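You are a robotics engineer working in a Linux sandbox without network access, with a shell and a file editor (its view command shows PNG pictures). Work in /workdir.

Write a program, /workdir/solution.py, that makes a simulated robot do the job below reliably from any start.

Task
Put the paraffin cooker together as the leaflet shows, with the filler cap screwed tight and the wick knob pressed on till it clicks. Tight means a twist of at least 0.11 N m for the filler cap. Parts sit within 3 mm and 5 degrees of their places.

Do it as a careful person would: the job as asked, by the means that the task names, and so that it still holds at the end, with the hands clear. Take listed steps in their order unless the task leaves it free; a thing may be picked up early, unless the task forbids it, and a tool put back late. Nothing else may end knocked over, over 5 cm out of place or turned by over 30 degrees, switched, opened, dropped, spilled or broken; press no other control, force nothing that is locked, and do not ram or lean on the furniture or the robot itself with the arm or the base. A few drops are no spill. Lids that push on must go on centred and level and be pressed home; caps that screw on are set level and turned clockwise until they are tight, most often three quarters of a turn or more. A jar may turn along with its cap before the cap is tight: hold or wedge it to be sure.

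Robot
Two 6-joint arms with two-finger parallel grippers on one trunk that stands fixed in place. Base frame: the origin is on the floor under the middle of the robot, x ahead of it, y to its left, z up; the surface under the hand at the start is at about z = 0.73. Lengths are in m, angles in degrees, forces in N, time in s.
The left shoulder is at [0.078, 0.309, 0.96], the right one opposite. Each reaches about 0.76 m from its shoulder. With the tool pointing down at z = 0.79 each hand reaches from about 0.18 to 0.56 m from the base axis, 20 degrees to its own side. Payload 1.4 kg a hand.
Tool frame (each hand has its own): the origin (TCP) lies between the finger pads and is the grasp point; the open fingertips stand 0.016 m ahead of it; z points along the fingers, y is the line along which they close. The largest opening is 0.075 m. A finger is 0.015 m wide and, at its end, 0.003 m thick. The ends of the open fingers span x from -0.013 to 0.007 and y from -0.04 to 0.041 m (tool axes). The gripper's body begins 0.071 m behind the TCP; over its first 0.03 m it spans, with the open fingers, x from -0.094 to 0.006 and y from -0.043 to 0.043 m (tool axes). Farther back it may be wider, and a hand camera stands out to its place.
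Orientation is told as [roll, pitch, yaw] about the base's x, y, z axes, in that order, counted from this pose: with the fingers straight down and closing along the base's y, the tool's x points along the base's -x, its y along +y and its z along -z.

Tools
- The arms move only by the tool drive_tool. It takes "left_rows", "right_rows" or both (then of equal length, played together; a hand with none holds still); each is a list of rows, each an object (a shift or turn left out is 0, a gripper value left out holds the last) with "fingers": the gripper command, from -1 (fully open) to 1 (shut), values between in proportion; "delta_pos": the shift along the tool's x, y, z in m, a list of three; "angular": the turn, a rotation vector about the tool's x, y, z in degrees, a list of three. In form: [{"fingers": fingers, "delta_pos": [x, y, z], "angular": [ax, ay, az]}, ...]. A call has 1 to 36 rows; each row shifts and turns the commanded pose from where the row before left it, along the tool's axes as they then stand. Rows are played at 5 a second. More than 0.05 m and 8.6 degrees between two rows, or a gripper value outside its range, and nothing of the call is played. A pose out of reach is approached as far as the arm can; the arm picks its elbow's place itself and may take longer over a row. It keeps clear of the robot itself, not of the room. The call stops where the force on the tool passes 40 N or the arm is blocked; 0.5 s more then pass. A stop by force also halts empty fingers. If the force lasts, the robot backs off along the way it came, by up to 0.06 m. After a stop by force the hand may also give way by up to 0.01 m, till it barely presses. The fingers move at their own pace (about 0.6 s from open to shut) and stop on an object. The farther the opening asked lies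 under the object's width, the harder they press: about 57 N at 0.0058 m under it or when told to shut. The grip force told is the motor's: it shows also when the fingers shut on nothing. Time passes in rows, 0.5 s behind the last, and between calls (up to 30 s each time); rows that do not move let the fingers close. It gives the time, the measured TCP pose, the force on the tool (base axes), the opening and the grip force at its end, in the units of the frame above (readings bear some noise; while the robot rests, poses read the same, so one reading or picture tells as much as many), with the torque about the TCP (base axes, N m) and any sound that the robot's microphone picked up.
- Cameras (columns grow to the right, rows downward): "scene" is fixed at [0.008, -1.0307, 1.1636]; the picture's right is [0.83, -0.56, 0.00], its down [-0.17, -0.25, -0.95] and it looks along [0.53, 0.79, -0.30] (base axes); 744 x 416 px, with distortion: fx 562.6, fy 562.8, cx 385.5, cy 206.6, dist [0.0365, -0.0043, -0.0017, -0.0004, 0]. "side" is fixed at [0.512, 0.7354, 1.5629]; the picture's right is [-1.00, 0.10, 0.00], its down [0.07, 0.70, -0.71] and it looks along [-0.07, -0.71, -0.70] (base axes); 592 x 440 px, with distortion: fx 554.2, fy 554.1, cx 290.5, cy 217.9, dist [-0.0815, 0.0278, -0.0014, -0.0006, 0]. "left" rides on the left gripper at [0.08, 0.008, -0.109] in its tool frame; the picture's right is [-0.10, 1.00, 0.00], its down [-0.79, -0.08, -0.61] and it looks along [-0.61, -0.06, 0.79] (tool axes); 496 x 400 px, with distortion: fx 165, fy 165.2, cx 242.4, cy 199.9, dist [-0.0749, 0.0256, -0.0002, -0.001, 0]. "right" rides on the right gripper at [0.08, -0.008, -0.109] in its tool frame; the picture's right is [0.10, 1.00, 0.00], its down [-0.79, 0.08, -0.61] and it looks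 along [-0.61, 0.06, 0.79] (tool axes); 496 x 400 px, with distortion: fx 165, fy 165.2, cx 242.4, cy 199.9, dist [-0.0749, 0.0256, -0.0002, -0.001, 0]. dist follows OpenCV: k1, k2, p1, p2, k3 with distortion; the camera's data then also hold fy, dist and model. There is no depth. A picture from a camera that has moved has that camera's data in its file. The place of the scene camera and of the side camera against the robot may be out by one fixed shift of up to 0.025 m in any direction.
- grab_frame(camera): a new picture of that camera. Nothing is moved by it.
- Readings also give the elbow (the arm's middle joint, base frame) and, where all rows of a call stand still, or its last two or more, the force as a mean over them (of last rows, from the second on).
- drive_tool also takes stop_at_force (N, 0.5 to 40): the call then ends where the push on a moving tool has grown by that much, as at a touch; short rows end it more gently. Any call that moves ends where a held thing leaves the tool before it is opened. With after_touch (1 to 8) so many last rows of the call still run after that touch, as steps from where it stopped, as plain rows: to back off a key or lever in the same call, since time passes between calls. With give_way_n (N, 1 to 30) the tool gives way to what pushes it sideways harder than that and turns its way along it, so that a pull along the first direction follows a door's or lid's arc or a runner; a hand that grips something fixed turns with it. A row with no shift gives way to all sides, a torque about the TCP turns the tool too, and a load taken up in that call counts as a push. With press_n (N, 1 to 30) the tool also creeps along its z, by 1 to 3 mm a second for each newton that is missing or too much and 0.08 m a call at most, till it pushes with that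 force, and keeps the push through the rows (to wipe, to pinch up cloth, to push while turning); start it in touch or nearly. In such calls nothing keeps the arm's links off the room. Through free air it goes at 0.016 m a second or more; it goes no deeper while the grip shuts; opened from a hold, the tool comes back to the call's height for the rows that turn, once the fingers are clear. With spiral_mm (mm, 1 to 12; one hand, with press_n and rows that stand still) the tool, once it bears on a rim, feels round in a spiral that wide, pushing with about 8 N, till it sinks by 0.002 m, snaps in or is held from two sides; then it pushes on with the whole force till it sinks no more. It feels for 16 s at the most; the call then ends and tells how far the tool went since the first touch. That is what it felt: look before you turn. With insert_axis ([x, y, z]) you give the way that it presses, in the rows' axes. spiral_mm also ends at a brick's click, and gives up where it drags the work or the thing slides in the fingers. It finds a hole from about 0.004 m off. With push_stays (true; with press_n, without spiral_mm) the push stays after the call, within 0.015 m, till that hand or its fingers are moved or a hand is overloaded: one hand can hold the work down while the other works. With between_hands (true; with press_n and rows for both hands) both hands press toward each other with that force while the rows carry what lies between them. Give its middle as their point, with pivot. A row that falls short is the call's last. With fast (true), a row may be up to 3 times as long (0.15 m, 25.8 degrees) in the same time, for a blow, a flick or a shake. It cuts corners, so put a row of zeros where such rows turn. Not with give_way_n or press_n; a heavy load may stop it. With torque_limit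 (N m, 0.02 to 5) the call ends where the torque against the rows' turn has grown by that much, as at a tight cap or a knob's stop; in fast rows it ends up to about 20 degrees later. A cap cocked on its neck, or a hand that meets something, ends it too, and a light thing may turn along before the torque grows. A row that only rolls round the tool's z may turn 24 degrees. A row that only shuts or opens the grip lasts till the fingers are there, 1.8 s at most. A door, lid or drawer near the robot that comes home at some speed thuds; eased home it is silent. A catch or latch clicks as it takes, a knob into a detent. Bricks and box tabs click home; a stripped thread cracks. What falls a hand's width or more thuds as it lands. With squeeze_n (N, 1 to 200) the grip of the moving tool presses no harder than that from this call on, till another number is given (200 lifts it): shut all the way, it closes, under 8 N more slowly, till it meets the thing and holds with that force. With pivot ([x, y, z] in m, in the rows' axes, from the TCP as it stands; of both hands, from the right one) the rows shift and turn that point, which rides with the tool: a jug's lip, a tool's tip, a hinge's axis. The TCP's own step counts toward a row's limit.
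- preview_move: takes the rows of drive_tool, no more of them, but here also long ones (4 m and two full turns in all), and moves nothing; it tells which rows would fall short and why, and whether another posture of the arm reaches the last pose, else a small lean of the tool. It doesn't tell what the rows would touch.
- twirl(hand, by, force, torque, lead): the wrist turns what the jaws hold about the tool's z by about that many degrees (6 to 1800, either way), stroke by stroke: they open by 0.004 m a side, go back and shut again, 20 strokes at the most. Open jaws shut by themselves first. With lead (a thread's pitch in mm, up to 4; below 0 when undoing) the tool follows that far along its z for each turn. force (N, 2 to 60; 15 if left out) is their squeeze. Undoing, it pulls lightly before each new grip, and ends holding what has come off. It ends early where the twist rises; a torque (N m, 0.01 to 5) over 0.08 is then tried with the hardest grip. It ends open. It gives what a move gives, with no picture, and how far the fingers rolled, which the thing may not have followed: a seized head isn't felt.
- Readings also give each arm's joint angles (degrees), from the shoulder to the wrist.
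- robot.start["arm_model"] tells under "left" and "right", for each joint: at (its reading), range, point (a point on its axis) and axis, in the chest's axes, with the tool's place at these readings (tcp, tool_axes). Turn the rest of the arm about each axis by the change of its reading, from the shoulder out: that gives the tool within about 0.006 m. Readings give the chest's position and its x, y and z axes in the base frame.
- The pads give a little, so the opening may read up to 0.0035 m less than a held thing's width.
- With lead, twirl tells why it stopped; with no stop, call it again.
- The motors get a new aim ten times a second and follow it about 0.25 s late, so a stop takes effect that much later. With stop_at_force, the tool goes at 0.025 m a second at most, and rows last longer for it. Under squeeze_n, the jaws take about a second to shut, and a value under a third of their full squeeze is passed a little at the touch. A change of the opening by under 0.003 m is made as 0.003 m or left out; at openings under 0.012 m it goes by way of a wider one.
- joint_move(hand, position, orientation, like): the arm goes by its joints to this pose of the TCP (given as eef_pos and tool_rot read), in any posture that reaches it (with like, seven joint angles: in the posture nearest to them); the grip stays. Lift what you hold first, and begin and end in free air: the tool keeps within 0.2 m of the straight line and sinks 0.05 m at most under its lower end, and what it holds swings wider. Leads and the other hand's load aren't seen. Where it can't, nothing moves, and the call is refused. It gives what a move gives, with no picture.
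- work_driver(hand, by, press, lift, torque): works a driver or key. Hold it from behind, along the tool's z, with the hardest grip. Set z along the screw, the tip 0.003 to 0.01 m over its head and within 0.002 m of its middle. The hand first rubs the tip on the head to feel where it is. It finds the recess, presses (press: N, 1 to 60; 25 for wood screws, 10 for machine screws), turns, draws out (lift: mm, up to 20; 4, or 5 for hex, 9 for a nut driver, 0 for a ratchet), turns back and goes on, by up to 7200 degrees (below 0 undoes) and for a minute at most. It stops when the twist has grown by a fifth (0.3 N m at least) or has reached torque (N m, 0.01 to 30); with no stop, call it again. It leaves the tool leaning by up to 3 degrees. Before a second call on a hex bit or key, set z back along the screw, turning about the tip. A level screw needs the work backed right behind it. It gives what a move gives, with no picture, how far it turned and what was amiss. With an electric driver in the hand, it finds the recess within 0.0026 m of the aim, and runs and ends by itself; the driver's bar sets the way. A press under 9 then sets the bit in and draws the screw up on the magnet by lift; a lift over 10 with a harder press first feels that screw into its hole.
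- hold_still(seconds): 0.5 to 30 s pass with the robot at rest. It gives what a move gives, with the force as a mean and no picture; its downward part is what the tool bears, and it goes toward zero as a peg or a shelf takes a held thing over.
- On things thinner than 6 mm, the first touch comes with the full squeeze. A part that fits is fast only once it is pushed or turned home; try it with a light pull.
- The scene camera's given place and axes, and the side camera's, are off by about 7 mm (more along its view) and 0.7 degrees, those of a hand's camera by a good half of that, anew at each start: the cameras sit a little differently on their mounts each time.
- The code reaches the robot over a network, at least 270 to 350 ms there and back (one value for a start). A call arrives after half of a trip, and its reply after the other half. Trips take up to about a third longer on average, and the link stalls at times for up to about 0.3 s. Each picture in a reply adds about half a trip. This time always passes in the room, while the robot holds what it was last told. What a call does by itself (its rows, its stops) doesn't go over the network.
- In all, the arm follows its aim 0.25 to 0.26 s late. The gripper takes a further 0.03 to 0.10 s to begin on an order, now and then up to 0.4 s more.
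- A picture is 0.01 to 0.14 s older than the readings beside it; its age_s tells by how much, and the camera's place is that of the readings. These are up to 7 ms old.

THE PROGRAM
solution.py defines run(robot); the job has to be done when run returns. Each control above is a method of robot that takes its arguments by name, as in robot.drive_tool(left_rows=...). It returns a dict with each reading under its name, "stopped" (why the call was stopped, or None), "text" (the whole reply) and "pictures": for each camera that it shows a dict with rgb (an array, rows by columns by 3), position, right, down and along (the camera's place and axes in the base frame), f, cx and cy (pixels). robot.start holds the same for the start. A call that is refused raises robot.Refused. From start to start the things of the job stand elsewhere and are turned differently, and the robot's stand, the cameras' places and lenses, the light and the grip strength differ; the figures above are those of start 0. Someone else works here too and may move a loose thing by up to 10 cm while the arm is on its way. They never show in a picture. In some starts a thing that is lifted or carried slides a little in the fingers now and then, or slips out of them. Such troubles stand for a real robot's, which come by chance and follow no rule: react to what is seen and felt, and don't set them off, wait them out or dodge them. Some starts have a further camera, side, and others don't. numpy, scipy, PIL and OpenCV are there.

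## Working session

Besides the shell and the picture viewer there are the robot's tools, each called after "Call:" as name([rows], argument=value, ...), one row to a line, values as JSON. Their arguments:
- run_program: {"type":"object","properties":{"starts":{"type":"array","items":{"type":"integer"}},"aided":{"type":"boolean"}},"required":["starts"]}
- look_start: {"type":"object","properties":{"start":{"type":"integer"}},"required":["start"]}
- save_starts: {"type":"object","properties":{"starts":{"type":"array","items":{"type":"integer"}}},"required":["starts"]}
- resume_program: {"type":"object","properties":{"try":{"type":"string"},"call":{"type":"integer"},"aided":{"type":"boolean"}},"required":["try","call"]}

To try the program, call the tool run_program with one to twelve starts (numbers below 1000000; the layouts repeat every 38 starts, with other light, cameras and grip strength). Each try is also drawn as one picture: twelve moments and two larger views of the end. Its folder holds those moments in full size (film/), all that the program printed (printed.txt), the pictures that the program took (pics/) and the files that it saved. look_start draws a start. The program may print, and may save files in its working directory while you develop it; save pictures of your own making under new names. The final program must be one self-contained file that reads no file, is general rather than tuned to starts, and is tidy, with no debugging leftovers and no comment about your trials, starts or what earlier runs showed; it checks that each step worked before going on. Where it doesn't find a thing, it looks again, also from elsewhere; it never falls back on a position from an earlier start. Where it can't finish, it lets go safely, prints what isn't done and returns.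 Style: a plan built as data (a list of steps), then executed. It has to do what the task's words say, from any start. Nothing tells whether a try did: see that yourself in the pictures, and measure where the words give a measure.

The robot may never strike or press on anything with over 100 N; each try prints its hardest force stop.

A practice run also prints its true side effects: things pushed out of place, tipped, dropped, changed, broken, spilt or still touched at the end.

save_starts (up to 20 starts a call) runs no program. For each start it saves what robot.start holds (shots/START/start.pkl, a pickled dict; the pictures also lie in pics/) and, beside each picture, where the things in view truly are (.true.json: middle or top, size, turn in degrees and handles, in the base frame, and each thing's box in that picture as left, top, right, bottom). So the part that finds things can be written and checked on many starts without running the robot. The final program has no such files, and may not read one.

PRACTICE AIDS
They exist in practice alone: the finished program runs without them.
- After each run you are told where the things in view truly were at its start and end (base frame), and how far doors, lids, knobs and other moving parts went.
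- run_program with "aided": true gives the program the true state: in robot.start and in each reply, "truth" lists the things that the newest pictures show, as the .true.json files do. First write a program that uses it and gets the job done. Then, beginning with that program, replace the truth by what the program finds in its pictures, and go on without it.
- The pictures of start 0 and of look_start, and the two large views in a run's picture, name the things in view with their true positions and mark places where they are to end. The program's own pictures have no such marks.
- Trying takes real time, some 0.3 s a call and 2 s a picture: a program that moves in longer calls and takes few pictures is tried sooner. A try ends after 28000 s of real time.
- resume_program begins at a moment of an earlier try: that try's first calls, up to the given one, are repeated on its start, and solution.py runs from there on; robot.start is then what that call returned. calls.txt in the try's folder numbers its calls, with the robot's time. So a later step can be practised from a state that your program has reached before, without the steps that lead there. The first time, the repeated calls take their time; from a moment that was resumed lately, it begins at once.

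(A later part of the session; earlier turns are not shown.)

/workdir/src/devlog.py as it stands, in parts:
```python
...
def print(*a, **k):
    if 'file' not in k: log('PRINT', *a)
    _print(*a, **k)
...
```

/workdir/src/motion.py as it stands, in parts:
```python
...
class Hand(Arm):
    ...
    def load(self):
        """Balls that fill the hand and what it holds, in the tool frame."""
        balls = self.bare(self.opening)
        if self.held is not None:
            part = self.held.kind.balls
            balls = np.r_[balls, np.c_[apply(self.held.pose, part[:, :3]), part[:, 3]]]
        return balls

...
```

```bash
cd /workdir && cat src/job.py src/devlog.py
```

```text
# --------------------------------------------------------------------------- the job

class Step:
    """What to do with which part. `heights` are a seat's over, mouth and floor on the tank, in mm."""

    def __init__(self, action, name, kind=None, places=(), heights=()):
        self.action, self.name, self.kind, self.places, self.heights = action, name, kind, places, heights


MIDDLE = [(0, 0)]
PLAN = [
    Step('put in', 'filler strainer', STRAINER, [NECK], (79, 78.4, 56)),
    Step('put in', 'wick knob', KNOB, [SPINDLE], (86, 86, 72)),
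    Step('click', 'wick knob'),
    Step('put in', 'filler cap', CAP, [NECK], (89, 88, 74.5)),
    Step('screw', 'filler cap'),
    Step('put in', 'wick carrier', CARRIER, MIDDLE, (83, 74, 50)),
    Step('put in', 'inner flame tube', INNER_TUBE, MIDDLE, (90, 88, 72)),
    Step('put in', 'outer flame tube', OUTER_TUBE, MIDDLE, (158, 74, 66)),
    Step('put in', 'burner jacket', JACKET, MIDDLE, (158, 75, 66)),
    Step('put in', 'flame spreader', SPREADER, MIDDLE, (161, 157, 147)),
    *(Step('put in', f'leg {number}', LEG, SOCKETS, IN_SOCKET) for number in (1, 2, 3, 4)),
    Step('put in', 'cooker top', TOP, MIDDLE, (177, 175, 163)),
    Step('put in', 'pot stand', POT_STAND, MIDDLE, (194, 192, 178)),
]
ATTEMPTS = 8
TIGHT, MOST_TURN, CAP_DOWN = 0.22, 1100 * DEG, 69 * MM
SOCKET_GRIP, CAP_GRIP = Grip(19, 59, gap=7), Grip(34, 81.5, gap=6)


class Job(Handling):
    def __init__(self, robot):
        super().__init__(robot, [Thing(step.name, step.kind) for step in PLAN if step.kind])
        self.clicked = False

    def carry_out(self, step):
        part = next(part for part in self.parts if part.name == step.name)
        action = {'put in': self.put_in, 'click': self.click, 'screw': self.screw}[step.action]
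        for attempt in range(1, ATTEMPTS + 1):
            try:
                self.find_lost()
                return action(part, step)
            except Trouble as trouble:
                if attempt == ATTEMPTS:
                    raise
                print(f'{step.action} {step.name}: {trouble}; trying again')
                if not isinstance(trouble, Moved):
                    self.free_hands()

    def free_hands(self):
        """Sets down what is held and takes the fingers off what they touch."""
        for hand in self.hands:
            if hand.held is None:
                self.back_off(hand)
        for hand in self.hands:
            for seat in self.free_seats(hand.held, hand.held.place)[:30] if hand.held else ():
                try:
                    self.set_down(hand, seat)
                except Trouble:
                    pass
                if hand.held is None:
                    break

    def back_off(self, hand):
        room = self.room(hand)
        if room.clearance(hand.balls(hand.joints, hand.load)) < 0.008:
            hand.slide(hand.reading)
            hand.jaws(min(hand.opening + 0.012, WIDEST))
            hand.glide(shifted(hand.tool, 0.03 * UP), step=0.006)

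    # ----- the actions

    def put_in(self, part, step):
        if part.parent is self.tank:
            return
        seats = [Seat(self.tank, at, *step.heights) for at in step.places]
        seat = max((seat for seat in seats if not self.is_taken(seat, part)),
                   key=lambda seat: np.linalg.norm(seat.frame(0)[:3, 3] - self.hands[0].base))
        if not isinstance(part.parent, Hand):
            ways = self.ways(part, seat)
            if not ways:
                self.bring_nearer(part, seat)
                ways = self.ways(part, seat)
            if not ways:
                raise Trouble(f'no hand can bring the {part.name} to its place')
            self.take(part, ways[0])
        hand = part.parent
        self.set_down(hand, seat)
        self.clicked |= part.kind is KNOB and 'snap' in hand.heard
        low, high = self.heights_seen(hand, part, seat.floor, seat.mouth)
        if low < max(0.25, high - 0.15):
            part.pose = shifted(part.pose, (seat.mouth - seat.floor) * UP)
            self.tracker.reparent(part, None)
            if high < 0.45:
                part.lose()
            raise Trouble(f'the {part.name} is not seen in its place')

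    def heights_seen(self, hand, part, *heights):
        """How well a new picture shows a part on the tank at each of these heights; it is left at the first."""
        shot, qualities = self.shoot(hand), []
        self.follow(shot, self.tank, slack=NUDGED)
        for height in heights[::-1]:
            part.pose = frame(np.r_[part.pose[:2, 3], height], part.pose[:3, :3])
            fit = self.tracker.measure(shot, part)
            qualities.append(fit.quality if fit.count >= 15 else 0.4)
        return qualities[::-1]

    def click(self, knob, _):
        """Presses the knob down with shut fingers till it is heard to click."""
        if self.clicked:
            return

        def pose(height, angles):
            return fingertips_on(knob.place + (knob.kind.height + height) * UP, *angles)

        options = []
        for hand in self.hands:
            room = self.room(hand, knob, parked=True)
            options += [(hand.strain(room, rising(pose(0, angles), 0.02), hand.bare(0)) + 2 * angles[1] ** 2
                         + 0.5 * (self.room(hand).clearance(hand.balls(hand.joints, hand.load)) > 0.03), hand, angles)
                        for angles in itertools.product(YAWS, LEANS)]
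        cost, hand, angles = min(options, key=lambda option: option[0])
        if not np.isfinite(cost):
            raise Trouble('no hand reaches the knob')
        self.park(self.other(hand))
        self.go(hand, pose(0.015, angles))
        self.look(hand, self.tank)
        hand.jaws(0.0)
        hand.heard = ''
        hand.glide(pose(0.005, angles))
        hand.touch_down(pose(-0.006, angles), 8)
        while 'snap' not in hand.heard and hand.lag[2] < 0.018 and hand.command[2, 3] > pose(-0.025, angles)[2, 3]:
            if not hand.slide(shifted(hand.command, -0.003 * UP), 0.002):
                break
        self.clicked = 'snap' in hand.heard
        hand.glide(shifted(hand.tool, 0.015 * UP), step=0.005)
        self.tracker.loosen(self.tank, spread_of(0.7, 0, 0, 0.5))
        if not self.clicked:
            raise Trouble('the knob did not click')

    def on_tank(self, grip, at, yaw, lean):
        return grip.tool(apply(self.tank.world, np.r_[at, 0] * MM), yaw, lean)

    def screw_plan(self, cap):
        """A hand, socket, heading and lean that hold the tank, and the other hand's lean and stroke."""
        yaws, best = np.arange(-180, 180, 10) * DEG, (np.inf,)
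        for holder in self.hands:
            turner, room = self.other(holder), self.room(holder, parked=True)
            holds = []
            for at in sorted(SOCKETS, key=lambda at: np.linalg.norm(np.subtract(at, NECK)))[2:]:
                for lean in LEANS[4::2]:
                    holds.append(min((holder.strain(room, rising(self.on_tank(SOCKET_GRIP, at, yaw, lean), 0.03),
                                                    holder.bare(SOCKET_GRIP.opening), 3), at, yaw, lean) for yaw in YAWS))
            for strain, *hold in (hold for hold in holds if np.isfinite(hold[0])):
                room = self.room(turner, cap)
                room.other = holder.balls(holder.posture(self.on_tank(SOCKET_GRIP, *hold))[0], holder.bare(0.019))
                for lean in LEANS[:6]:
                    free = [np.isfinite(turner.strain(room, rising(self.on_tank(CAP_GRIP, NECK, yaw, lean), 0.025),
                                                      turner.bare(CAP_GRIP.opening), 3)) for yaw in yaws]
                    runs = [list(run) for good, run in itertools.groupby(range(len(yaws)), free.__getitem__) if good]
                    stroke = yaws[max(runs, key=len, default=[0])]
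                    if len(stroke) > 3:
                        cost = 0.3 * strain + 20 / min(len(stroke) - 1, 14) + lean
                        cut = max(len(stroke) - 13, 0) // 2
                        best = min(best, (cost, holder, hold, lean, stroke[cut:len(stroke) - cut][::-1]),
                                   key=lambda plan: plan[0])
        if not np.isfinite(best[0]):
            raise Trouble('the hands cannot hold the tank and turn the cap at once')
        return best[1:]

    def screw(self, cap, _):
        """One hand holds the tank by a socket while the other turns the cap, stroke by stroke."""
        holder, hold, lean, stroke = self.screw_plan(cap)
        turner, first, length = self.other(holder), stroke[0], stroke[0] - stroke[-1]

        def pose(turn):
            return self.on_tank(CAP_GRIP, NECK, first - turn, lean)

        def progress():
            return length / 2 + wrap(first - length / 2 - tool_yaw(turner.tool))

        self.park(turner)
        self.close_round(holder, SOCKET_GRIP, lambda: self.on_tank(SOCKET_GRIP, *hold))
        self.tracker.loosen(self.tank, spread_of(1, 0, 0, 1))
        self.close_round(turner, CAP_GRIP, lambda: pose(0))
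        for strokes_left in range(int(MOST_TURN / length), -1, -1):
            tight = self.twist_cap(turner, pose, progress, length)
            turner.slide(turner.reading)
            turner.jaws(CAP_GRIP.opening)
            self.tracker.loosen(self.tank, spread_of(0.7, 0, 0, 0.5))
            if tight or not strokes_left:
                break
            turner.play([turner.reading_for(pose(turn)) for turn in np.linspace(progress(), 0, int(length / DEG / 7) + 1)])
            turner.rest()
            self.look(turner, self.tank)
            turner.glide(pose(0))
            turner.jaws(0.0)
        turner.glide(shifted(turner.tool, 0.025 * UP), step=0.006)
        holder.slide(holder.reading)
        holder.jaws(SOCKET_GRIP.opening)
        holder.glide(shifted(holder.tool, 0.03 * UP), step=0.006)
        self.tracker.loosen(self.tank, spread_of(1.5, 0, 0, 1))
        if not tight:
            raise Trouble('the cap does not get tight')
        low, high = self.heights_seen(turner, cap, CAP_DOWN, CAP_DOWN + 0.006)
        if low < high - 0.1:
            raise Trouble('the cap is not seen to be down on its neck')

    def close_round(self, hand, grip, pose):
        """Grips something on the tank."""
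        hand.jaws(grip.opening)
        self.go(hand, shifted(pose(), 0.025 * UP))
        self.look(hand, self.tank)
        hand.glide(shifted(pose(), 0.025 * UP))
        if not hand.lower(pose()):
            raise Trouble(f'the {hand.name} fingers met something on the tank')
        hand.jaws(0.0)
        if not grip.holds(hand.opening):
            raise Trouble(f'the {hand.name} fingers missed their hold on the tank')

    @staticmethod
    def twist_cap(hand, pose, progress, length):
        """Turns the gripped cap through one stroke; tells whether it got tight.

        Where the twist ends the turn early, the hand goes on in small steps and reads the twist after each.
        """
        def turn_to(turns, **options):
            return hand.play([hand.reading_for(shifted(pose(turn), -(0.0015 + 0.0005 * turn) * UP)) for turn in turns],
                             **options)

        turn = 0
        while turn < length - 5 * DEG:
            if turn_to([*np.arange(turn + 5 * DEG, length, 5 * DEG), length], torque_limit=0.7 * TIGHT):
                break
            turn = progress()
            for _ in range(6):
                turn = min(turn + 4 * DEG, length)
                turn_to([turn] * 2)
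                if hand.moment[2] > TIGHT:
                    return True
        return hand.moment[2] > TIGHT


def run(robot):
    job, left = Job(robot), list(PLAN)
    try:
        job.take_stock()
        while left:
            job.carry_out(left[0])
            left.pop(0)
    except (Trouble, robot.Refused) as trouble:
        print(f'Stopped: {trouble}. Not done: ' + ', '.join(f'{step.action} {step.name}' for step in left))
    try:
        job.free_hands()
        for hand in job.hands:
            job.park(hand)
    except (Trouble, robot.Refused) as trouble:
        print(f'The hands could not be taken clear: {trouble}.')
import pickle, time, sys, traceback
np.set_printoptions(precision=1, suppress=True, linewidth=200)
OUT = open('out.txt', 'w', buffering=1); SHOTS = []; CALLS = [0]; STATE = {'t': 0, 'truth': {}}; T0 = time.time()
def log(*a): print(f'[{CALLS[0]}]', *a, file=OUT)
def _wrap(cls, name, after=None, before=None):
    f = getattr(cls, name)
    def g(self, *a, **k):
        if before: before(self, *a, **k)
        r = f(self, *a, **k)
        if after: after(self, r, *a, **k)
        return r
    setattr(cls, name, g)
class Counted:
    def __init__(s, r): s._r = r; s.start = r.start; s.Refused = r.Refused; s.last = r.start
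    def __getattr__(s, n):
        f = getattr(s._r, n)
        def g(*a, **k):
            if n != 'preview_move': flush()
            CALLS[0] += 1; r = f(*a, **k); s.last = r
            if 'time' in r: STATE['t'] = r['time']
            if r.get('truth') and n == 'grab_frame': STATE['truth'] = r['truth']
            odd = [l for l in r['text'].split('\n') if not (l.startswith(('left_', 'right_', 'chest', 'time')) or 'joints allow' in l)]
            if odd and n != 'grab_frame': log('   SAYS', ' | '.join(odd)[:300])
            return r
        return g
def short(t): return t.name.split()[0][:5] if 'tube' in t.name else t.name.replace('leg ', 'leg').split()[-1][:5]
def _shot(self, shot, hand):
    SHOTS.append(dict(n=CALLS[0], hand=hand.name, shot=shot, fits=[], truth=STATE['truth']))
def flush(final=False):
    job = STATE.get('job')
    if job and SHOTS and 'shot' in SHOTS[-1]:
        e = SHOTS[-1]; sh = e.pop('shot'); p = sh.picture
        e.update(png=cv2.imencode('.png', p.rgb.astype('u1'))[1], focal=p.focal, centre=p.centre, dist=p.dist, told=p.told, cam=sh.camera, reading=sh.reading, opening=sh.arm.opening, eye=sh.arm.eye,
                 things={t.name: t.world for t in job.tracker.known()}, errors=sh.arm.errors.copy())
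        if e['fits'] and len(e['fits']) < 20: log('   look', e['n'], e['hand'], ' '.join(e['fits']))
def _meas(self, fit, shot, thing, slack=None):
    if SHOTS and 'shot' in SHOTS[-1] and fit.count >= 10:
        SHOTS[-1]['fits'].append(f"{short(thing)}{'~' if slack is not None else ''}:{fit.count}/{fit.quality:.2f}/{fit.surprise:.1f}")
_wrap(Scene, 'shoot', after=_shot)
_wrap(Scene, '__init__', after=lambda s, r, *a: STATE.update(job=s))
_wrap(Tracker, 'measure', after=_meas)
def rel(job, part, at=None):
    T = inverse(job.tank.world) @ part.world
    return f"{(T[:3,3]-(0 if at is None else at))/MM} tilt {T[:2,2]/DEG} yaw {heading(T)/DEG:.0f}"
def true_of(t):
    c = [x for x in STATE['truth'] if x['name'] == {'tank': 'cooker tank'}.get(t.name, 'cooker leg' if t.kind is LEG else t.name)]
    return min(c, key=lambda x: np.linalg.norm(t.place[:2] - x['centre'][:2])) if c and t.pose is not None else None
def errs(job, *things):
    o = []
    for t in things or job.tracker.known():
        x = true_of(t)
        if x: o.append(f"{short(t)}{np.round(np.r_[t.place[:2] - x['centre'][:2], t.place[2] - x['foot_top_z'][0]] / MM).astype(int).tolist()}".replace(' ', '') + (f"/{wrap(heading(t.world) / DEG - x['yaw'] - 90, 90):.0f}" if t.kind.keyed else '') + (f"T{x['tilt']}" if x['tilt'] else ''))
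    return ' '.join(o)
def feel(h): return f"lag {h.lag / MM} F {h.force} Mz {h.moment[2]:.2f} open {h.opening / MM:.1f}"
def held(h): return (rel(STATE['job'], h.held) if h.held and STATE['job'].tank.pose is not None else f'z {h.tool[2, 3] / MM - 730:.1f}') + ' ' + feel(h)
def stamp(): return f"t {STATE['t']:.0f} real {time.time() - T0:.0f}"
def arms(job): return ' | '.join(f"{h.errors[:6] / DEG} {h.errors[6:9] / MM} {h.errors[9:12] / DEG} {h.errors[16:19] / MM}" for h in job.hands)
_wrap(Scene, 'take_stock', after=lambda s, r: log('STOCK', stamp(), errs(s), 'missing', [t.name for t in s.tracker.things if t.lost], '\n   ', arms(s)))
_wrap(Scene, 'look_for', before=lambda s, t: log('LOOK FOR', t.name), after=lambda s, r, t: log('found', t.place, errs(s, t)))
_wrap(Job, 'carry_out', before=lambda s, step: log('==', step.action, step.name, stamp()))
_wrap(Handling, 'take', before=lambda s, p, w: log(' take', p.name, w.hand.name, f'lean {w.lean / DEG:.0f} yaw {w.yaw / DEG:.0f} cost {w.cost:.1f}'),
      after=lambda s, r, p, w: log(' taken', p.pose[:3, 3] / MM, feel(w.hand), errs(s, p)))
_wrap(Handling, 'set_down', before=lambda s, h, seat: log(' set_down', seat.base and seat.base.name, seat.at / MM))
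_wrap(Handling, 'let_go', before=lambda s, h, seat: log(' let_go', held(h)))
_wrap(Handling, 'drag', before=lambda s, p, seat: log(' drag', p.name, p.place), after=lambda s, r, p, seat: log(' dragged', p.place, errs(s, p)))
_wrap(Hand, 'slide', after=lambda h, r, *a, **k: STATE.get('dragging') and log('   slide', r, h.tool[:3, 3] / MM, feel(h)))
_dr = Handling.drag
def _drag(*a):
    STATE['dragging'] = True
    try: return _dr(*a)
    finally: STATE['dragging'] = False
Handling.drag = _drag
_wrap(Handling, 'bring_nearer', before=lambda s, p, seat: log(' bring_nearer', p.name))
_wrap(Hand, 'lower', after=lambda h, r, T: r or log('   lower', r, held(h)))
_wrap(Hand, 'touch_down', after=lambda h, r, *a: log('   touch', held(h)))
_wrap(Handling, 'caught_on_rim', after=lambda s, r, h, seat: log('   rim', held(h)))
def _put(s, r, part, step):
    flush(); x = true_of(part); k = true_of(s.tank)
    if x and k: log(' TRUE', part.name, np.round(rot_z(-(k['yaw'] + 90) * DEG)[:2, :2] @ np.subtract(x['centre'][:2], k['centre'][:2]) / MM), round(x['foot_top_z'][0] / MM - 730), 'tilt', x['tilt'], 'yaw', x['yaw'] - k['yaw'], errs(s, s.tank))
_wrap(Job, 'heights_seen', after=lambda s, r, *a: log('   seen', np.round(r, 2).tolist()))
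_wrap(Job, 'put_in', after=_put)
_wrap(Job, 'click', after=_put)
_wrap(Job, 'screw', after=_put)
_wrap(Hand, 'play', after=lambda h, r, *a, **k: STATE.get('twisting') and log('   twist', r, f'yaw {tool_yaw(h.tool) / DEG:.0f}', feel(h)))
_tw = Job.twist_cap
def _twist(*a):
    STATE['twisting'] = True; r = _tw(*a); STATE['twisting'] = False; return r
Job.twist_cap = staticmethod(_twist)
_print = print
def print(*a, **k):
    if 'file' not in k: log('PRINT', *a)
    _print(*a, **k)
def dump():
    flush(); pickle.dump(SHOTS, open('shots.pkl', 'wb'))
_run = run
def run(robot):
    try:
        _run(Counted(robot))
    except Exception:
        log(traceback.format_exc()); _print(traceback.format_exc()[-600:])
    log('END', stamp()); dump()
```

```bash
cd /workdir && grep -n "==\|PRINT\|LOOK\|found\|SAYS\|take\|drag\|STOCK" runs/013_start43/out.txt | cut -c1-220 | head -90
```

```text
1:[30] STOCK t 51 real 438 tank[-1,-3,0]/-0 strai[-2,-1,0] knob[1,-1,0] cap[-2,0,0] carri[-2,-1,0] inner[-2,-1,0] outer[-1,-3,0] jacke[0,-6,0] sprea[-1,-2,0] leg1[-2,0,0] leg2[-2,0,0] leg3[-2,0,0] leg4[-2,0,0] top[-1,-1,
3:[30] == put in filler strainer t 51 real 438
4:[30]  take filler strainer right lean 20 yaw 75 cost 2.6
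7:[39]  taken [10.4 -0.  38.6] lag [ 0.7  0.2 -1. ] F [ 1.2  0.3 -1.1] Mz -0.01 open 21.0 strai[-1,-1,11]
16:[53] == put in wick knob t 116 real 531
17:[53]  take wick knob left lean 48 yaw 0 cost 8.9
18:[57] PRINT put in wick knob: the wick knob is not where it was; trying again
19:[57] LOOK FOR wick knob
21:[67] found [0.7 0.1 0.7] knob[0,-2,0]
22:[67]  take wick knob left lean 48 yaw 0 cost 10.3
23:[70] PRINT put in wick knob: the wick knob is not where it was; trying again
24:[70] LOOK FOR wick knob
26:[79] found [0.7 0.1 0.7] knob[-1,0,0]
28:[79]  drag wick knob [0.7 0.1 0.7]
38:[91] LOOK FOR wick knob
39:[98] found [0.7 0.1 0.7] knob[1,-1,0]
40:[98]  dragged [0.7 0.1 0.7] knob[1,-1,0]
41:[98]  take wick knob left lean 48 yaw 0 cost 9.1
42:[101] PRINT put in wick knob: the wick knob is not where it was; trying again
43:[101] LOOK FOR wick knob
45:[110] found [0.7 0.1 0.7] knob[0,-2,0]
46:[110]  take wick knob left lean 48 yaw 0 cost 10.4
47:[113] PRINT put in wick knob: the wick knob is not where it was; trying again
48:[113] LOOK FOR wick knob
50:[122] found [0.7 0.1 0.7] knob[-1,0,0]
52:[122]  drag wick knob [0.7 0.1 0.7]
59:[131] LOOK FOR wick knob
60:[138] found [0.7 0.1 0.7] knob[-1,-1,0]
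61:[138]  dragged [0.7 0.1 0.7] knob[-1,-1,0]
62:[138]  take wick knob left lean 48 yaw 0 cost 8.6
64:[142]    SAYS stops so far: 1, the hardest at 40 N | stopped in row 2 (left hand): the force on the tool passed its limit at 40 N (the readings are from after the stop); the commanded pose is now the measured one
65:[143]    SAYS stops so far: 2, the hardest at 40 N | stopped in row 1 (left hand): the force on the tool passed its limit at 40 N (the readings are from after the stop); the commanded pose is now the measured one
66:[144]    SAYS stops so far: 3, the hardest at 40 N | stopped in row 3 (left hand): the force on the tool passed its limit at 40 N (the readings are from after the stop); the commanded pose is now the measured one
68:[144] PRINT put in wick knob: the fingers met something on the way down to the wick knob; trying again
69:[145]    SAYS stops so far: 3, the hardest at 40 N
70:[146]    SAYS stops so far: 3, the hardest at 40 N
71:[147]    SAYS stops so far: 3, the hardest at 40 N
72:[148]    SAYS stops so far: 3, the hardest at 40 N
74:[148]  drag wick knob [0.7 0.1 0.7]
75:[149]    SAYS stops so far: 3, the hardest at 40 N
76:[150]    SAYS stops so far: 3, the hardest at 40 N
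78:[152]    SAYS stops so far: 3, the hardest at 40 N
79:[153]    SAYS stops so far: 3, the hardest at 40 N
81:[154]    SAYS stops so far: 3, the hardest at 40 N
83:[155]    SAYS stops so far: 3, the hardest at 40 N
85:[156]    SAYS stops so far: 3, the hardest at 40 N
87:[157]    SAYS stops so far: 3, the hardest at 40 N
89:[157] LOOK FOR wick knob
90:[158]    SAYS stops so far: 3, the hardest at 40 N
91:[159]    SAYS stops so far: 3, the hardest at 40 N
92:[161]    SAYS stops so far: 3, the hardest at 40 N
93:[163]    SAYS stops so far: 3, the hardest at 40 N
94:[164] found [0.7 0.1 0.7] knob[-3,1,0]
95:[164]  dragged [0.7 0.1 0.7] knob[-3,1,0]
96:[164]  take wick knob left lean 48 yaw 0 cost 8.1
97:[165]    SAYS stops so far: 3, the hardest at 40 N
98:[166]    SAYS stops so far: 3, the hardest at 40 N
100:[168]    SAYS stops so far: 3, the hardest at 40 N
101:[169]    SAYS stops so far: 3, the hardest at 40 N
102:[170]    SAYS stops so far: 3, the hardest at 40 N
103:[171] PRINT put in wick knob: the wick knob is not where it was; trying again
104:[171] LOOK FOR wick knob
106:[172]    SAYS stops so far: 3, the hardest at 40 N
107:[173]    SAYS stops so far: 3, the hardest at 40 N
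108:[175]    SAYS stops so far: 3, the hardest at 40 N
109:[177]    SAYS stops so far: 3, the hardest at 40 N
110:[178] found [0.7 0.1 0.7] knob[-4,1,0]
111:[178]  take wick knob left lean 48 yaw 0 cost 9.6
112:[179]    SAYS stops so far: 3, the hardest at 40 N
113:[180]    SAYS stops so far: 3, the hardest at 40 N
115:[182]    SAYS stops so far: 3, the hardest at 40 N
116:[183]    SAYS stops so far: 3, the hardest at 40 N
117:[184] PRINT put in wick knob: the wick knob is not where it was; trying again
118:[184] LOOK FOR wick knob
120:[185]    SAYS stops so far: 3, the hardest at 40 N
121:[186]    SAYS stops so far: 3, the hardest at 40 N
122:[188]    SAYS stops so far: 3, the hardest at 40 N
123:[190]    SAYS stops so far: 3, the hardest at 40 N
124:[191] found [0.7 0.1 0.7] knob[-7,4,0]
126:[191]  drag wick knob [0.7 0.1 0.7]
127:[192]    SAYS stops so far: 3, the hardest at 40 N
128:[193]    SAYS stops so far: 3, the hardest at 40 N
130:[195]    SAYS stops so far: 3, the hardest at 40 N
131:[196]    SAYS stops so far: 3, the hardest at 40 N
133:[197]    SAYS stops so far: 3, the hardest at 40 N
135:[198]    SAYS stops so far: 3, the hardest at 40 N
137:[199]    SAYS stops so far: 3, the hardest at 40 N
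139:[200]    SAYS stops so far: 3, the hardest at 40 N
141:[201]    SAYS stops so far: 3, the hardest at 40 N
143:[202]    SAYS stops so far: 3, the hardest at 40 N
```

```bash
cd /workdir && grep -n "==\|PRINT\|LOOK\|found\|SAYS\|take\|drag\|STOCK\|TRUE\|touch" runs/013_start65/out.txt | cut -c1-220 | head -60; cat sec.sh show.py fake.py t33.py
```

```text
1:[30] STOCK t 51 real 419 tank[10,-7,0]/-1 strai[9,-5,0] knob[9,-5,0] cap[12,-3,0] carri[11,-4,0] inner[7,-6,0] outer[9,-7,0] jacke[6,-7,0] sprea[9,-7,0] leg1[12,-4,0] leg2[12,-5,0] leg3[12,-5,0] leg4[12,-6,0] top[11,-6
3:[30] == put in filler strainer t 51 real 419
4:[30]  take filler strainer right lean 28 yaw 45 cost 2.6
7:[39]  taken [15.9  0.  36.7] lag [-0.7 -0.2 -1.7] F [ 0.4  0.8 -1.7] Mz 0.00 open 22.3 strai[9,-5,10]
11:[49]    SAYS stopped in row 15 (right hand): the force on the tool changed by as much as was asked; the commanded pose now lies on the row's line, as far along as the tool got
12:[49]    touch [-0.9 76.9 56.1] tilt [ 0.  -0.2] yaw 165 lag [0. 0. 0.] F [-0.5  0.4  0.6] Mz 0.02 open 22.3
16:[54]  TRUE filler strainer [-0. 77.] 56 tilt 0 yaw -57.0 tank[10,-7,0]/-1
17:[54] == put in wick knob t 117 real 506
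18:[54]  take wick knob left lean 42 yaw 315 cost 2.8
21:[64]  taken [ 9.8  0.  17.7] lag [-0.   0.3 -1.4] F [ 0.6 -0.4 -0.7] Mz 0.00 open 28.2 knob[9,-5,10]
25:[74]    SAYS stopped in row 6 (left hand): the force on the tool changed by as much as was asked; the commanded pose now lies on the row's line, as far along as the tool got
26:[75]    SAYS stopped in row 9 (left hand): the force on the tool changed by as much as was asked; the commanded pose now lies on the row's line, as far along as the tool got
27:[75]    touch [-77.6   0.2  72.5] tilt [-0.   0.1] yaw -150 lag [0. 0. 0.] F [-1.7  0.8  0.6] Mz -0.02 open 28.2
31:[80]  TRUE wick knob [-77.  -0.] 72 tilt 0 yaw -24.0 tank[10,-7,0]/-0
32:[80] == click wick knob t 165 real 581
34:[85]    SAYS stopped in row 5 (left hand): the force on the tool changed by as much as was asked; the commanded pose now lies on the row's line, as far along as the tool got
35:[86]    SAYS stopped in row 4 (left hand): the force on the tool changed by as much as was asked; the commanded pose now lies on the row's line, as far along as the tool got
36:[86]    touch z 109.4 lag [0. 0. 0.] F [-2.4  1.  -0.2] Mz -0.01 open 0.0
37:[96] PRINT click wick knob: the knob did not click; trying again
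38:[98] PRINT click wick knob: the tank is not where it was; trying again
39:[98] LOOK FOR tank
41:[108] found [ 0.5 -0.   0.7] tank[9,-6,0]/-1
44:[113]    SAYS stopped in row 6 (left hand): the force on the tool changed by as much as was asked; the commanded pose now lies on the row's line, as far along as the tool got
45:[113]    touch z 108.5 lag [0. 0. 0.] F [-0.6  1.2  1.1] Mz 0.01 open 0.0
46:[122] PRINT click wick knob: the knob did not click; trying again
47:[124] PRINT click wick knob: the tank is not where it was; trying again
48:[124] LOOK FOR tank
50:[133] found [0.5 0.  0.7] tank[8,-7,0]/-1
53:[138]    touch z 106.9 lag [ 0.5 -0.8  5.5] F [-1.1  0.9  6.5] Mz 0.02 open 0.0
54:[144] PRINT click wick knob: the knob did not click; trying again
56:[150]    touch z 106.8 lag [ 0.9 -0.4  5.4] F [-1.6  0.8  5.8] Mz 0.00 open 0.0
57:[156] PRINT click wick knob: the knob did not click; trying again
59:[161]    touch z 106.5 lag [ 0.1 -0.   4.9] F [-3.4  2.6  4.7] Mz 0.00 open 0.0
60:[167] PRINT click wick knob: the knob did not click; trying again
62:[173]    touch z 107.0 lag [0.1 0.  5.4] F [-1.2  0.1  5.1] Mz 0.00 open 0.0
63:[179] PRINT Stopped: the knob did not click. Not done: click wick knob, put in filler cap, screw filler cap, put in wick carrier, put in inner flame tube, put in outer flame tube, put in burner jacket, put in flame sp
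#!/bin/bash
# sec.sh run from to [width] : log lines with call numbers in a range, compressed
awk -v a=$2 -v b=$3 '{n=substr($1,2)+0} n>=a && n<=b' runs/$1/out.txt | sed 's/the force on the tool changed by as much as was asked.*/FORCE/; s/; the commanded pose is now the measured one//; s/  */ /g; s/\[ /[/g' | cut -c1-${4:-170}
"""show.py run thing width n1 n2 ... : zoomed overlays of logged shots ('-' as thing: whole picture)"""
import sys,pickle,glob
exec(''.join(open(f'/workdir/src/{f}.py').read() for f in 'geom shape view hand parts arm track motion'.split()))
np.set_printoptions(precision=1,suppress=True,linewidth=200)
_d=open('/workdir/dev.py').read();exec(_d[_d.index('def virtual'):_d.index('def truth')])
KN={'tank':TANK,'leg rack':RACK,'filler strainer':STRAINER,'wick knob':KNOB,'filler cap':CAP,'wick carrier':CARRIER,'inner flame tube':INNER_TUBE,'outer flame tube':OUTER_TUBE,'burner jacket':JACKET,'flame spreader':SPREADER,'cooker top':TOP,'pot stand':POT_STAND,**{f'leg {i}':LEG for i in range(1,5)}}
def load(run):
    S={e['n']:e for e in pickle.load(open(f'/workdir/runs/{run}/shots.pkl','rb'))}
    for e in S.values():
        if 'png' in e: e['rgb']=cv2.imdecode(e['png'],1)
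    return S
def picture(e):
    T=e['told'];return Picture(dict(rgb=e['rgb'],f=e['focal'][0],fy=e['focal'][1],cx=e['centre'][0],cy=e['centre'][1],dist=e['dist'],position=T[:3,3],right=T[:3,0],down=T[:3,1],along=T[:3,2]))
def pts(e,sp=.004):
    out=[]
    for n,W in e['things'].items():
        if n not in KN: continue
        E=edge_points(KN[n].solids,(inverse(W)@e['cam'])[:3,3],sp);P=apply(W,E[:,:3]);k=np.ones(len(P),bool)
        for m,V in e['things'].items():
            if m!=n and m in KN and len(P): k&=~hidden(KN[m].solids,apply(inverse(V),apply(W,E[:,:3]+4e-4*E[:,6:9])),(inverse(V)@e['cam'])[:3,3])
        out.append((P[k&(apply(inverse(e['cam']),P)[:,2]>.02)],(0,255,255)))
    return out
def zoom(e,name,W,N=420,dots=True):
    p=picture(e)
    if name=='-':
        im=cv2.resize(e['rgb'][...,::-1],None,fx=1.5,fy=1.5,interpolation=cv2.INTER_CUBIC)
        for P,c in pts(e,.008) if dots else ():
            for a in (p.project(apply(inverse(e['cam']),P))+.5)*1.5-.5:
                if np.abs(a).max()<1e4: cv2.circle(im,tuple((a*16).astype(int).tolist()),10,c,-1,cv2.LINE_AA,4)
        im=im[::-1,::-1].copy()
    else:
        n=[k for k in e['things'] if name in k]
        at=apply(e['things'][n[0]],KN[n[0]].middle) if n else np.array([t['centre'] for t in e['truth'] if name in t['name']][0])
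        im=virtual(p,e['cam'],at,W,N,pts(e) if dots else (),.8)
    cv2.putText(im,f"{e['n']} {e['hand']}",(3,14),0,.5,(255,255,0),1);return im
if __name__=='__main__':
    ims=[]
    for spec in sys.argv[2:]:
        run,name,W,ns=spec.split(':');S=load(run)
        for n in ns.split(','): ims.append(zoom(S[int(n.rstrip('n'))],name,float(W)/1000,dots=not n.endswith('n')))
    grid(ims,int(sys.argv[1]))
"""Offline planning over the layouts."""
import pickle,time
exec(''.join(open(f'/workdir/src/{f}.py').read() for f in 'geom shape view hand parts arm track motion find scene work job'.split()))
np.set_printoptions(precision=2,suppress=True,linewidth=200)
LAY=pickle.load(open('/workdir/v/layouts.pkl','rb'))
class Fake:
    Refused=Exception
    def __init__(s,start): s.start=pickle.load(open(f'/workdir/shots/{start}/start.pkl','rb'))
def setup(start,shift=(0,0)):
    job=Job(Fake(start));T=LAY[start];legs=sorted({tuple(t['centre']) for t in T if t['name']=='cooker leg'});P={p.name:p for p in job.parts}
    sp=spread_of(.6,.1,.05,.5)
    for t in T:
        th=job.tank if t['name']=='cooker tank' else P.get(t['name'])
        if th: job.tracker.put(th,None,on_table(*t['centre'][:2],(t['yaw']+90)*DEG),sp)
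    rx,ry=np.mean(legs,0)[0],legs[0][1]
    job.tracker.put(job.rack,None,on_table(rx,ry),sp)
    for leg,at in zip(job.legs,RACK_HOLES): job.tracker.put(leg,job.rack,frame(np.r_[at,6]*MM),sp)
    for o,at in zip(job.others,[(rx-.004,ry+.115),(rx+.222,job.tank.place[1]),(rx+.24,ry+.385)]): job.tracker.put(o,None,on_table(*at),sp)
    job.table=ConvexHull([t.place[:2] for t in (job.tank,*job.parts)]).equations
    for h,d in zip(job.hands,shift): h.errors[6]=d;h.command=h.reading=h.chain(h.rest_joints)[0]
    return job,P
if __name__=='__main__':
    import sys
    for s in map(int,sys.argv[1:]):
        job,P=setup(s);t=time.time();o=[]
        for step in PLAN:
            part=P[step.name]
            if step.action=='screw':
                try: h,hold,lean,st=job.screw_plan(part);o.append(f'[{h.name[0]}{hold[2]/DEG:.0f} {lean/DEG:.0f}:{len(st)*10-10}]')
                except Trouble: o.append('[--]')
            if step.action!='put in': continue
            seats=[Seat(job.tank,at,*step.heights) for at in step.places]
            seat=max((x for x in seats if not job.is_taken(x,part)),key=lambda x:np.linalg.norm(x.frame(0)[:3,3]-job.hands[0].base))
            W=job.ways(part,seat)
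            o.append(f'{W[0].hand.name[0]}{W[0].lean/DEG:.0f}/{W[0].cost:.1f}' if W else '--')
            job.tracker.put(part,job.tank,frame(seat.at+seat.floor*UP),spread_of(1,1,1,1))
        print(f'{s:2d}',' '.join(f'{x:7s}' for x in o),round(time.time()-t),flush=True)
src=open('fake.py').read();exec(src[:src.index("if __name__")])
import sys
def sim(s,shift):
    job,P=setup(s,shift);o=[]
    def take(part,way): o.append(f'stage {way.hand.name[0]}{way.lean/DEG:.0f}/{way.cost:.1f}');job._p=part
    def set_down(hand,seat): job.tracker.put(job._p,None,seat.frame(0),spread_of(1,1,1,1))
    def drag(part,seat):
        h,st=job.drag_plan(part,seat);end=st[-1][0];o.append(f'drag {h.name[0]}{np.round(st[0][1]/DEG).astype(int).tolist()}{np.round(st[-1][1]/DEG).astype(int).tolist()} by {np.round((end-part.place)[:2]*1000).astype(int).tolist()}');job.tracker.put(part,None,on_table(*end[:2]),spread_of(1,1,1,1))
    job.take,job.set_down,job.drag=take,set_down,drag
    for step in PLAN:
        part=P[step.name]
        if step.action=='screw':
            try: job.screw_plan(part)
            except Trouble: o.append('SCREW FAILS')
        if step.action!='put in': continue
        seats=[Seat(job.tank,at,*step.heights) for at in step.places]
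        seat=max((x for x in seats if not job.is_taken(x,part)),key=lambda x:np.linalg.norm(x.frame(0)[:3,3]-job.hands[0].base))
        if not job.ways(part,seat):
            o.append(step.name.split()[-2][:3]+step.name.split()[-1]);t=time.time()
            try: job.bring_nearer(part,seat);W=job.ways(part,seat);o.append(f'-> {W[0].hand.name[0]}{W[0].lean/DEG:.0f}/{W[0].cost:.1f} {time.time()-t:.0f}s;')
            except Trouble as e: o.append('FAILS;')
        job.tracker.put(part,job.tank,frame(seat.at+seat.floor*UP),spread_of(1,1,1,1))
    if o: print(s,int(shift[0]*1000),*o,flush=True)
d=float(sys.argv[1])
for s in map(int,sys.argv[2:]): sim(s,(d,d))
```

```bash
cd /workdir && ./sec.sh 013_start43 50 165 200 | grep -v "SAYS stops so far: 3, the hardest at 40 N$"; tail -22 runs/013_start43/out.txt | cut -c1-200
```

```text
[53] seen [0.64, 0.1]
[53] look 53 right tank:436/0.60/1.7 tank~:436/0.60/1.5 strai:92/0.10/1.0 strai:68/0.64/1.1
[53] TRUE filler strainer [1. 76.] 56 tilt 0 yaw -84.0 tank[-1,-2,0]/-0
[53] == put in wick knob t 116 real 531
[53] take wick knob left lean 48 yaw 0 cost 8.9
[57] PRINT put in wick knob: the wick knob is not where it was; trying again
[57] LOOK FOR wick knob
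[57] look 57 left knob:53/0.14/2.6 knob~:52/0.14/2.3
[67] found [0.7 0.1 0.7] knob[0,-2,0]
[67] take wick knob left lean 48 yaw 0 cost 10.3
[70] PRINT put in wick knob: the wick knob is not where it was; trying again
[70] LOOK FOR wick knob
[70] look 70 left knob:57/0.19/1.4 knob~:57/0.19/1.2 top:10/0.00/0.0
[79] found [0.7 0.1 0.7] knob[-1,0,0]
[79] bring_nearer wick knob
[79] drag wick knob [0.7 0.1 0.7]
[82] look 82 left knob:37/0.71/0.6 knob~:37/0.71/0.4 top:18/0.54/1.7
[84] slide True [725.2 136. 769. ] lag [-1.5 -2.1 1.1] F [-2.1 -0.1 1. ] Mz -0.01 open 0.0
[85] slide True [726.1 136.2 767.6] lag [-0.6 -1.8 -0.3] F [-2.5 0.7 0.3] Mz -0.02 open 0.0
[86] slide True [728.6 135.6 761.6] lag [1.7 -2.4 3.9] F [0.1 0.1 0.6] Mz -0.01 open 0.0
[87] slide True [730.4 135.4 761.3] lag [3.4 -2.6 5.8] F [-1.8 0.9 2.9] Mz -0.01 open 0.0
[88] slide True [709.8 134.4 762.5] lag [5.1 -3.5 7.2] F [2.1 -0.9 2.5] Mz -0.02 open 0.0
[89] slide True [680.8 136.1 753.7] lag [-0.8 -2. -2.3] F [2.6 -1.1 -1.7] Mz -0.01 open 0.0
[90] slide True [681.5 135.8 775.3] lag [-0.2 -2.3 -1.6] F [0.3 0.2 -0.9] Mz -0.02 open 0.0
[91] slide True [681.4 136.9 775.1] lag [-0.2 -1.2 -1.8] F [-0.2 0.8 0. ] Mz -0.02 open 0.0
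[91] LOOK FOR wick knob
[98] found [0.7 0.1 0.7] knob[1,-1,0]
[98] dragged [0.7 0.1 0.7] knob[1,-1,0]
[98] take wick knob left lean 48 yaw 0 cost 9.1
[101] PRINT put in wick knob: the wick knob is not where it was; trying again
[101] LOOK FOR wick knob
[101] look 101 left knob:56/0.09/1.6 knob~:56/0.08/1.2
[110] found [0.7 0.1 0.7] knob[0,-2,0]
[110] take wick knob left lean 48 yaw 0 cost 10.4
[113] PRINT put in wick knob: the wick knob is not where it was; trying again
[113] LOOK FOR wick knob
[113] look 113 left knob:56/0.13/1.0 knob~:52/0.14/1.3 top:12/0.00/0.0
[122] found [0.7 0.1 0.7] knob[-1,0,0]
[122] bring_nearer wick knob
[122] drag wick knob [0.7 0.1 0.7]
[125] look 125 left knob:37/0.71/0.5 knob~:37/0.71/0.4 top:16/0.43/1.1
[127] slide True [725.3 137.8 768.8] lag [-1.2 -0.6 0.8] F [-2.7 1.2 0.6] Mz -0.01 open 0.0
[128] slide True [728.5 136.9 762. ] lag [1.8 -1.5 4.3] F [-2.2 1. 1.9] Mz 0.02 open 0.0
[129] slide True [709.1 135.9 763.1] lag [4.7 -2.4 5.6] F [1.6 -0.3 0.2] Mz -0.01 open 0.0
[130] slide True [681.3 137.9 755.6] lag [-0.2 -0.5 -2.4] F [0.7 0.6 -0.9] Mz 0.01 open 0.0
[131] slide True [681.9 138. 775.1] lag [0.3 -0.5 -1.9] F [0.6 0.2 -0.9] Mz 0.02 open 0.0
[131] LOOK FOR wick knob
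[138] found [0.7 0.1 0.7] knob[-1,-1,0]
[138] dragged [0.7 0.1 0.7] knob[-1,-1,0]
[138] take wick knob left lean 48 yaw 0 cost 8.6
[141] look 141 left knob:51/0.49/3.9 knob~:51/0.49/3.3 top:14/0.00/0.0
[142] SAYS stops so far: 1, the hardest at 40 N | stopped in row 2 (left hand): the force on the tool passed its limit at 40 N (the readings are from after the stop)
[143] SAYS stops so far: 2, the hardest at 40 N | stopped in row 1 (left hand): the force on the tool passed its limit at 40 N (the readings are from after the stop)
[144] SAYS stops so far: 3, the hardest at 40 N | stopped in row 3 (left hand): the force on the tool passed its limit at 40 N (the readings are from after the stop)
[144] lower False z 17.9 lag [0. 0. 0.] F [-5. 1.7 -3. ] Mz 0.00 open 48.0
[144] PRINT put in wick knob: the fingers met something on the way down to the wick knob; trying again
[148] bring_nearer wick knob
[148] drag wick knob [0.7 0.1 0.7]
[151] look 151 left knob:56/0.57/4.1 knob~:58/0.69/2.5 top:73/0.48/1.3
[153] slide True [721.7 134.8 768. ] lag [-0.8 -1.2 -0.8] F [2.5 -0.7 -0.3] Mz 0.01 open 0.0
[154] slide True [724. 135.4 763.3] lag [1.4 -0.6 4.8] F [-1.7 -1. 1.2] Mz 0.00 open 0.0
[155] slide True [702.4 135. 762.7] lag [1.7 -0.4 3.6] F [-0.2 0.2 -1.5] Mz 0.00 open 0.0
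[156] slide True [679.5 135.4 761.6] lag [0. -0.6 1.3] F [-0.8 -0.8 -0.1] Mz 0.02 open 0.0
[157] slide True [680.6 136.2 779.4] lag [1.1 0.3 0.1] F [0.3 -0.1 -0.8] Mz 0.00 open 0.0
[157] LOOK FOR wick knob
[164] found [0.7 0.1 0.7] knob[-3,1,0]
[164] dragged [0.7 0.1 0.7] knob[-3,1,0]
[164] take wick knob left lean 48 yaw 0 cost 8.1
[235]  set_down None [ 370. -120.    0.]
[235]  set_down None [400. -90.   0.]
[235]  set_down None [ 370. -180.    0.]
[235]  set_down None [ 430. -210.    0.]
[235]  set_down None [460. -90.   0.]
[235]  set_down None [ 400. -210.    0.]
[235]  set_down None [ 490. -150.    0.]
[235]  set_down None [ 490. -120.    0.]
[235]  set_down None [370. -90.   0.]
[235]  set_down None [ 460. -210.    0.]
[235]  set_down None [ 490. -180.    0.]
[235]  set_down None [ 370. -210.    0.]
[235]  set_down None [430. -60.   0.]
[235]  set_down None [400. -60.   0.]
[235]  set_down None [490. -90.   0.]
[235]  set_down None [460. -60.   0.]
[235]  set_down None [ 490. -210.    0.]
[235]  set_down None [ 430. -240.    0.]
[235]  set_down None [ 400. -240.    0.]
[235]    look 235 left tank:411/0.64/5.2 tank~:415/0.64/3.3 inner:91/0.69/4.1 outer:66/0.59/1.7 top:50/0.56/2.6
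[236]    SAYS stops so far: 3, the hardest at 40 N
[236] END t 555 real 1249
```

```bash
cd /workdir && export OMP_NUM_THREADS=1; python3 -c "
import pickle,numpy as np
L=pickle.load(open('v/layouts.pkl','rb'))
names=['cooker tank','filler strainer','wick knob','filler cap','wick carrier','inner flame tube','outer flame tube','burner jacket','flame spreader','cooker top','pot stand','cooker leg']
print('  ',' '.join(f'{n.split()[-2][:3]+n.split()[-1][:4]:10s}' for n in names))
for i in range(38):
    T=L[i]; o=[]
    for n in names:
        c=[t for t in T if t['name']==n]
        o.append('%4d,%4d '%(c[0]['centre'][0]*1000,c[0]['centre'][1]*1000) if c else '-'*10)
    print('%2d'%i,' '.join(o))
"
```

```text
   cootank    filstra    wicknob    filcap     wiccarr    flatube    flatube    burjack    flaspre    cootop     potstan    cooleg    
 0  512, -84   446, 218   383, 249   368, -66   429,  80   428,-343   356,-163   435,-523   527,-253   597, 146   615,-523   509, 285 
 1  487,-100   316, -72   558, 331   336, 310   386, 114   326,  38   360,-291   501,-529   349,-390   542, 146   553,-353   460, 285 
 2  421,  -6   280, 235   339, 447   613, 421   311, 181   259,-189   263, -62   463,-379   323,-333   456, 225   492,-217   410, 385 
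 3  473,-129   368, 220   442,  35   420, 290   377, 101   331,-194   409,-324   488,-527   647, -83   584, 132   572,-340   510, 285 
 4  376,-189   529,-153   248, 256   230,  85   215,-223   260,-552   258,-470   357,-575   297,-344   437,  40   442,-417   360, 185 
 5  500,-147   308, -86   735, 133   343, 178   359,  11   312,-160   330,-361   370,-469   308,-269   537,  83   560,-400   460, 235 
 6  307,-109   247,  33   251, 211   395, 326   208, 122   234,-394   238,-320   199,-528   330,-507   392, 129   411,-336   310, 285 
 7  449,  -4   286,  93   720, 305   296, 242   324, 172   635, -84   380,-284   529,-383   323,-185   523, 224   536,-218   460, 385 
 8  444, -38   313, 228   398, 336   536, 384   321, 352   317,-335   329,-231   529,-472   420,-458   531, 189   507,-289   459, 335 
 9  483,   1   335, 338   323,  93   355, 230   336, -10   389,-255   381,-386   538,-377   313,-275   517, 234   525,-210   460, 385 
10  462, -92   389, 155   748, 289   298,  37   370,  89   307,-251   311,-324   422,-530   315,-182   530, 140   493,-340   460, 285 
11  461,-140   308, 110   357,  95   315, 189   289,  19   297,-189   259,-330   492,-560   302,-444   501,  98   481,-365   410, 235 
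12  386,-146   238,-213   580, 229   215, 178   226, 103   284,  26   255,-515   381,-566   295,-331   439,  84   454,-370   360, 235 
13  512,-139   381, -62   371, 141   374, 243   355,-154   381,-298   387,-395   483,-534   373,-514   587,  83   592,-367   510, 235 
14  489, -73   359, 110   759, 155   374, 233   371, 300   639,-168   403,-290   690,-512   403,-419   549, 160   571,-316   509, 285 
15  522,-145   396, 307   373, 195   666,-115   362,  -2   350,-468   368,-215   500,-529   369,-317   551,  84   595,-353   510, 235 
16  542,-148   473, 289   434, 228   376, -27   378,-106   380,-189   367,-372   518,-556   382,-483   542,  84   530,-383   510, 235 
17  472, -45   335, 101   353, 314   659, 352   362, 425   357,-205   334,-420   565,-471   342,-323   542, 194   539,-270   460, 335 
18  410,-206   566, 241   274,  35   622, 230   270, 212   268,-297   299,-449   418,-620   290,-586   555,  32   462,-423   409, 185 
19  484,-147   324, 117   315, 335   367, 267   335, 198   320,-515   314,-388   444,-567   403,-407   529,  87   553,-377   460, 235 
20  466,-134   627,-201   318, -59   357, 314   315,-164   393,-546   361,-346   483,-521   377,-441   522,  89   531,-351   460, 235 
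21  543,-106   339, 369   357,  46   400, 118   381,-242   403,-416   376,-101   567,-510   395,-327   555, 113   543,-325   509, 285 
22  467,   9   623,  59   352, 223   783, 276   413,-139   321,  83   352,-249   397,-412   623,-366   535, 234   547,-212   460, 385 
23  537, -84   320,-130   383,  98   318, 281   386, -40   392,-145   348,-298   510,-523   375,-461   526, 145   537,-327   460, 285 
24  482, -35   319, -40   708, 277   315,  85   334, 273   364,-174   349,-340   545,-482   343,-256   535, 196   544,-256   460, 335 
25  422,-145   696, 124   282, 153   292,  71   327,-309   285, -36   338,-520   519,-550   274,-123   469,  76   494,-358   410, 235 
26  470,-200   301, 259   652, 235   338,  31   304,-405   610,-242   400,-431   349,-576   312,-250   496,  29   563,-454   460, 185 
27  505,   4   329,  61   366, -23   313, 382   322, 175   377,-284   518,-172   373,-423   600,-164   537, 233   563,-412   460, 385 
28  467, -57   499, 389   358, 293   285,  80   317, -80   292,-187   318,-403   566,-461   404,-342   498, 171   556,-286   459, 335 
29  417,-103   247,-198   288,  37   276,-124   310, 128   300,-373   335,-475   449,-526   303,-282   458, 141   493,-328   410, 285 
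30  430, -56   566,  -1   332, 412   294, 356   263,-151   352,-257   322,-382   474,-429   334,-480   453, 178   492,-267   409, 335 
31  479,-132   309,-104   694, 236   338, 198   322, 106   621,-205   305,-284   638,-578   311,-446   537,  83   501,-391   460, 235 
32  430, -47   329, 234   258,  51   266, -69   343, 131   255,-357   268,-447   437,-430   300,-212   487, 183   492,-267   410, 335 
33  422, -54   463, 378   345,  91   640, 204   255,  26   344,-226   265,-261   423,-471   268,-379   488, 200   492,-267   410, 335 
34  288, -42   285, 325   193, 233   297, 250   273, 173   513,  24   210,-244   405,-485   288,-343   444, 190   438,-275   360, 335 
35  458, -91   299, 130   354, 375   295,   6   405,-240   295,-159   381,-377   548,-491   414,-476   527, 134   542,-317   460, 285 
36  384, -58   577, 277   246, 374   233, 303   530, -42   252,-424   249,-299   404,-476   238,-189   408, 166   428,-278   359, 335 
37  372,-195   236, 215   202,  -2   513,-160   297, 111   207,-305   283,-377   461,-631   274,-472   460,  37   444,-433   360, 185 
```

```bash
cd /workdir && export OMP_NUM_THREADS=1; python3 show.py 3 013_start43:knob:120:57,70,82,141,151,101 && cp v/a.png v/b.png && python3 show.py 2 013_start43:-:120:57,82; cat t35.py
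```

```text
src=open('fake.py').read();exec(src[:src.index("if __name__")])
import sys
for s,name,d in eval(sys.argv[1]):
    job,P=setup(s,(d,d));part=P[name];things=Room(job.placed(part));seat=Seat(job.tank,SPINDLE,86,86,72)
    print(s,d,part.place[:2],'(rows: x falling, columns: y from +0.14 to -0.14)')
    for dx in np.arange(0,-.15,-.02):
        row=''
        for dy in np.arange(.14,-.15,-.02):
            T=frame(part.place+(dx,dy,0))
            if not job.has_room(things,part,T,.008): row+=' #';continue
            W=job.ways(part,seat,T);row+=' '+(str(min(9,int(W[0].cost))) if W else '.')
        print('  ',row,flush=True)
```

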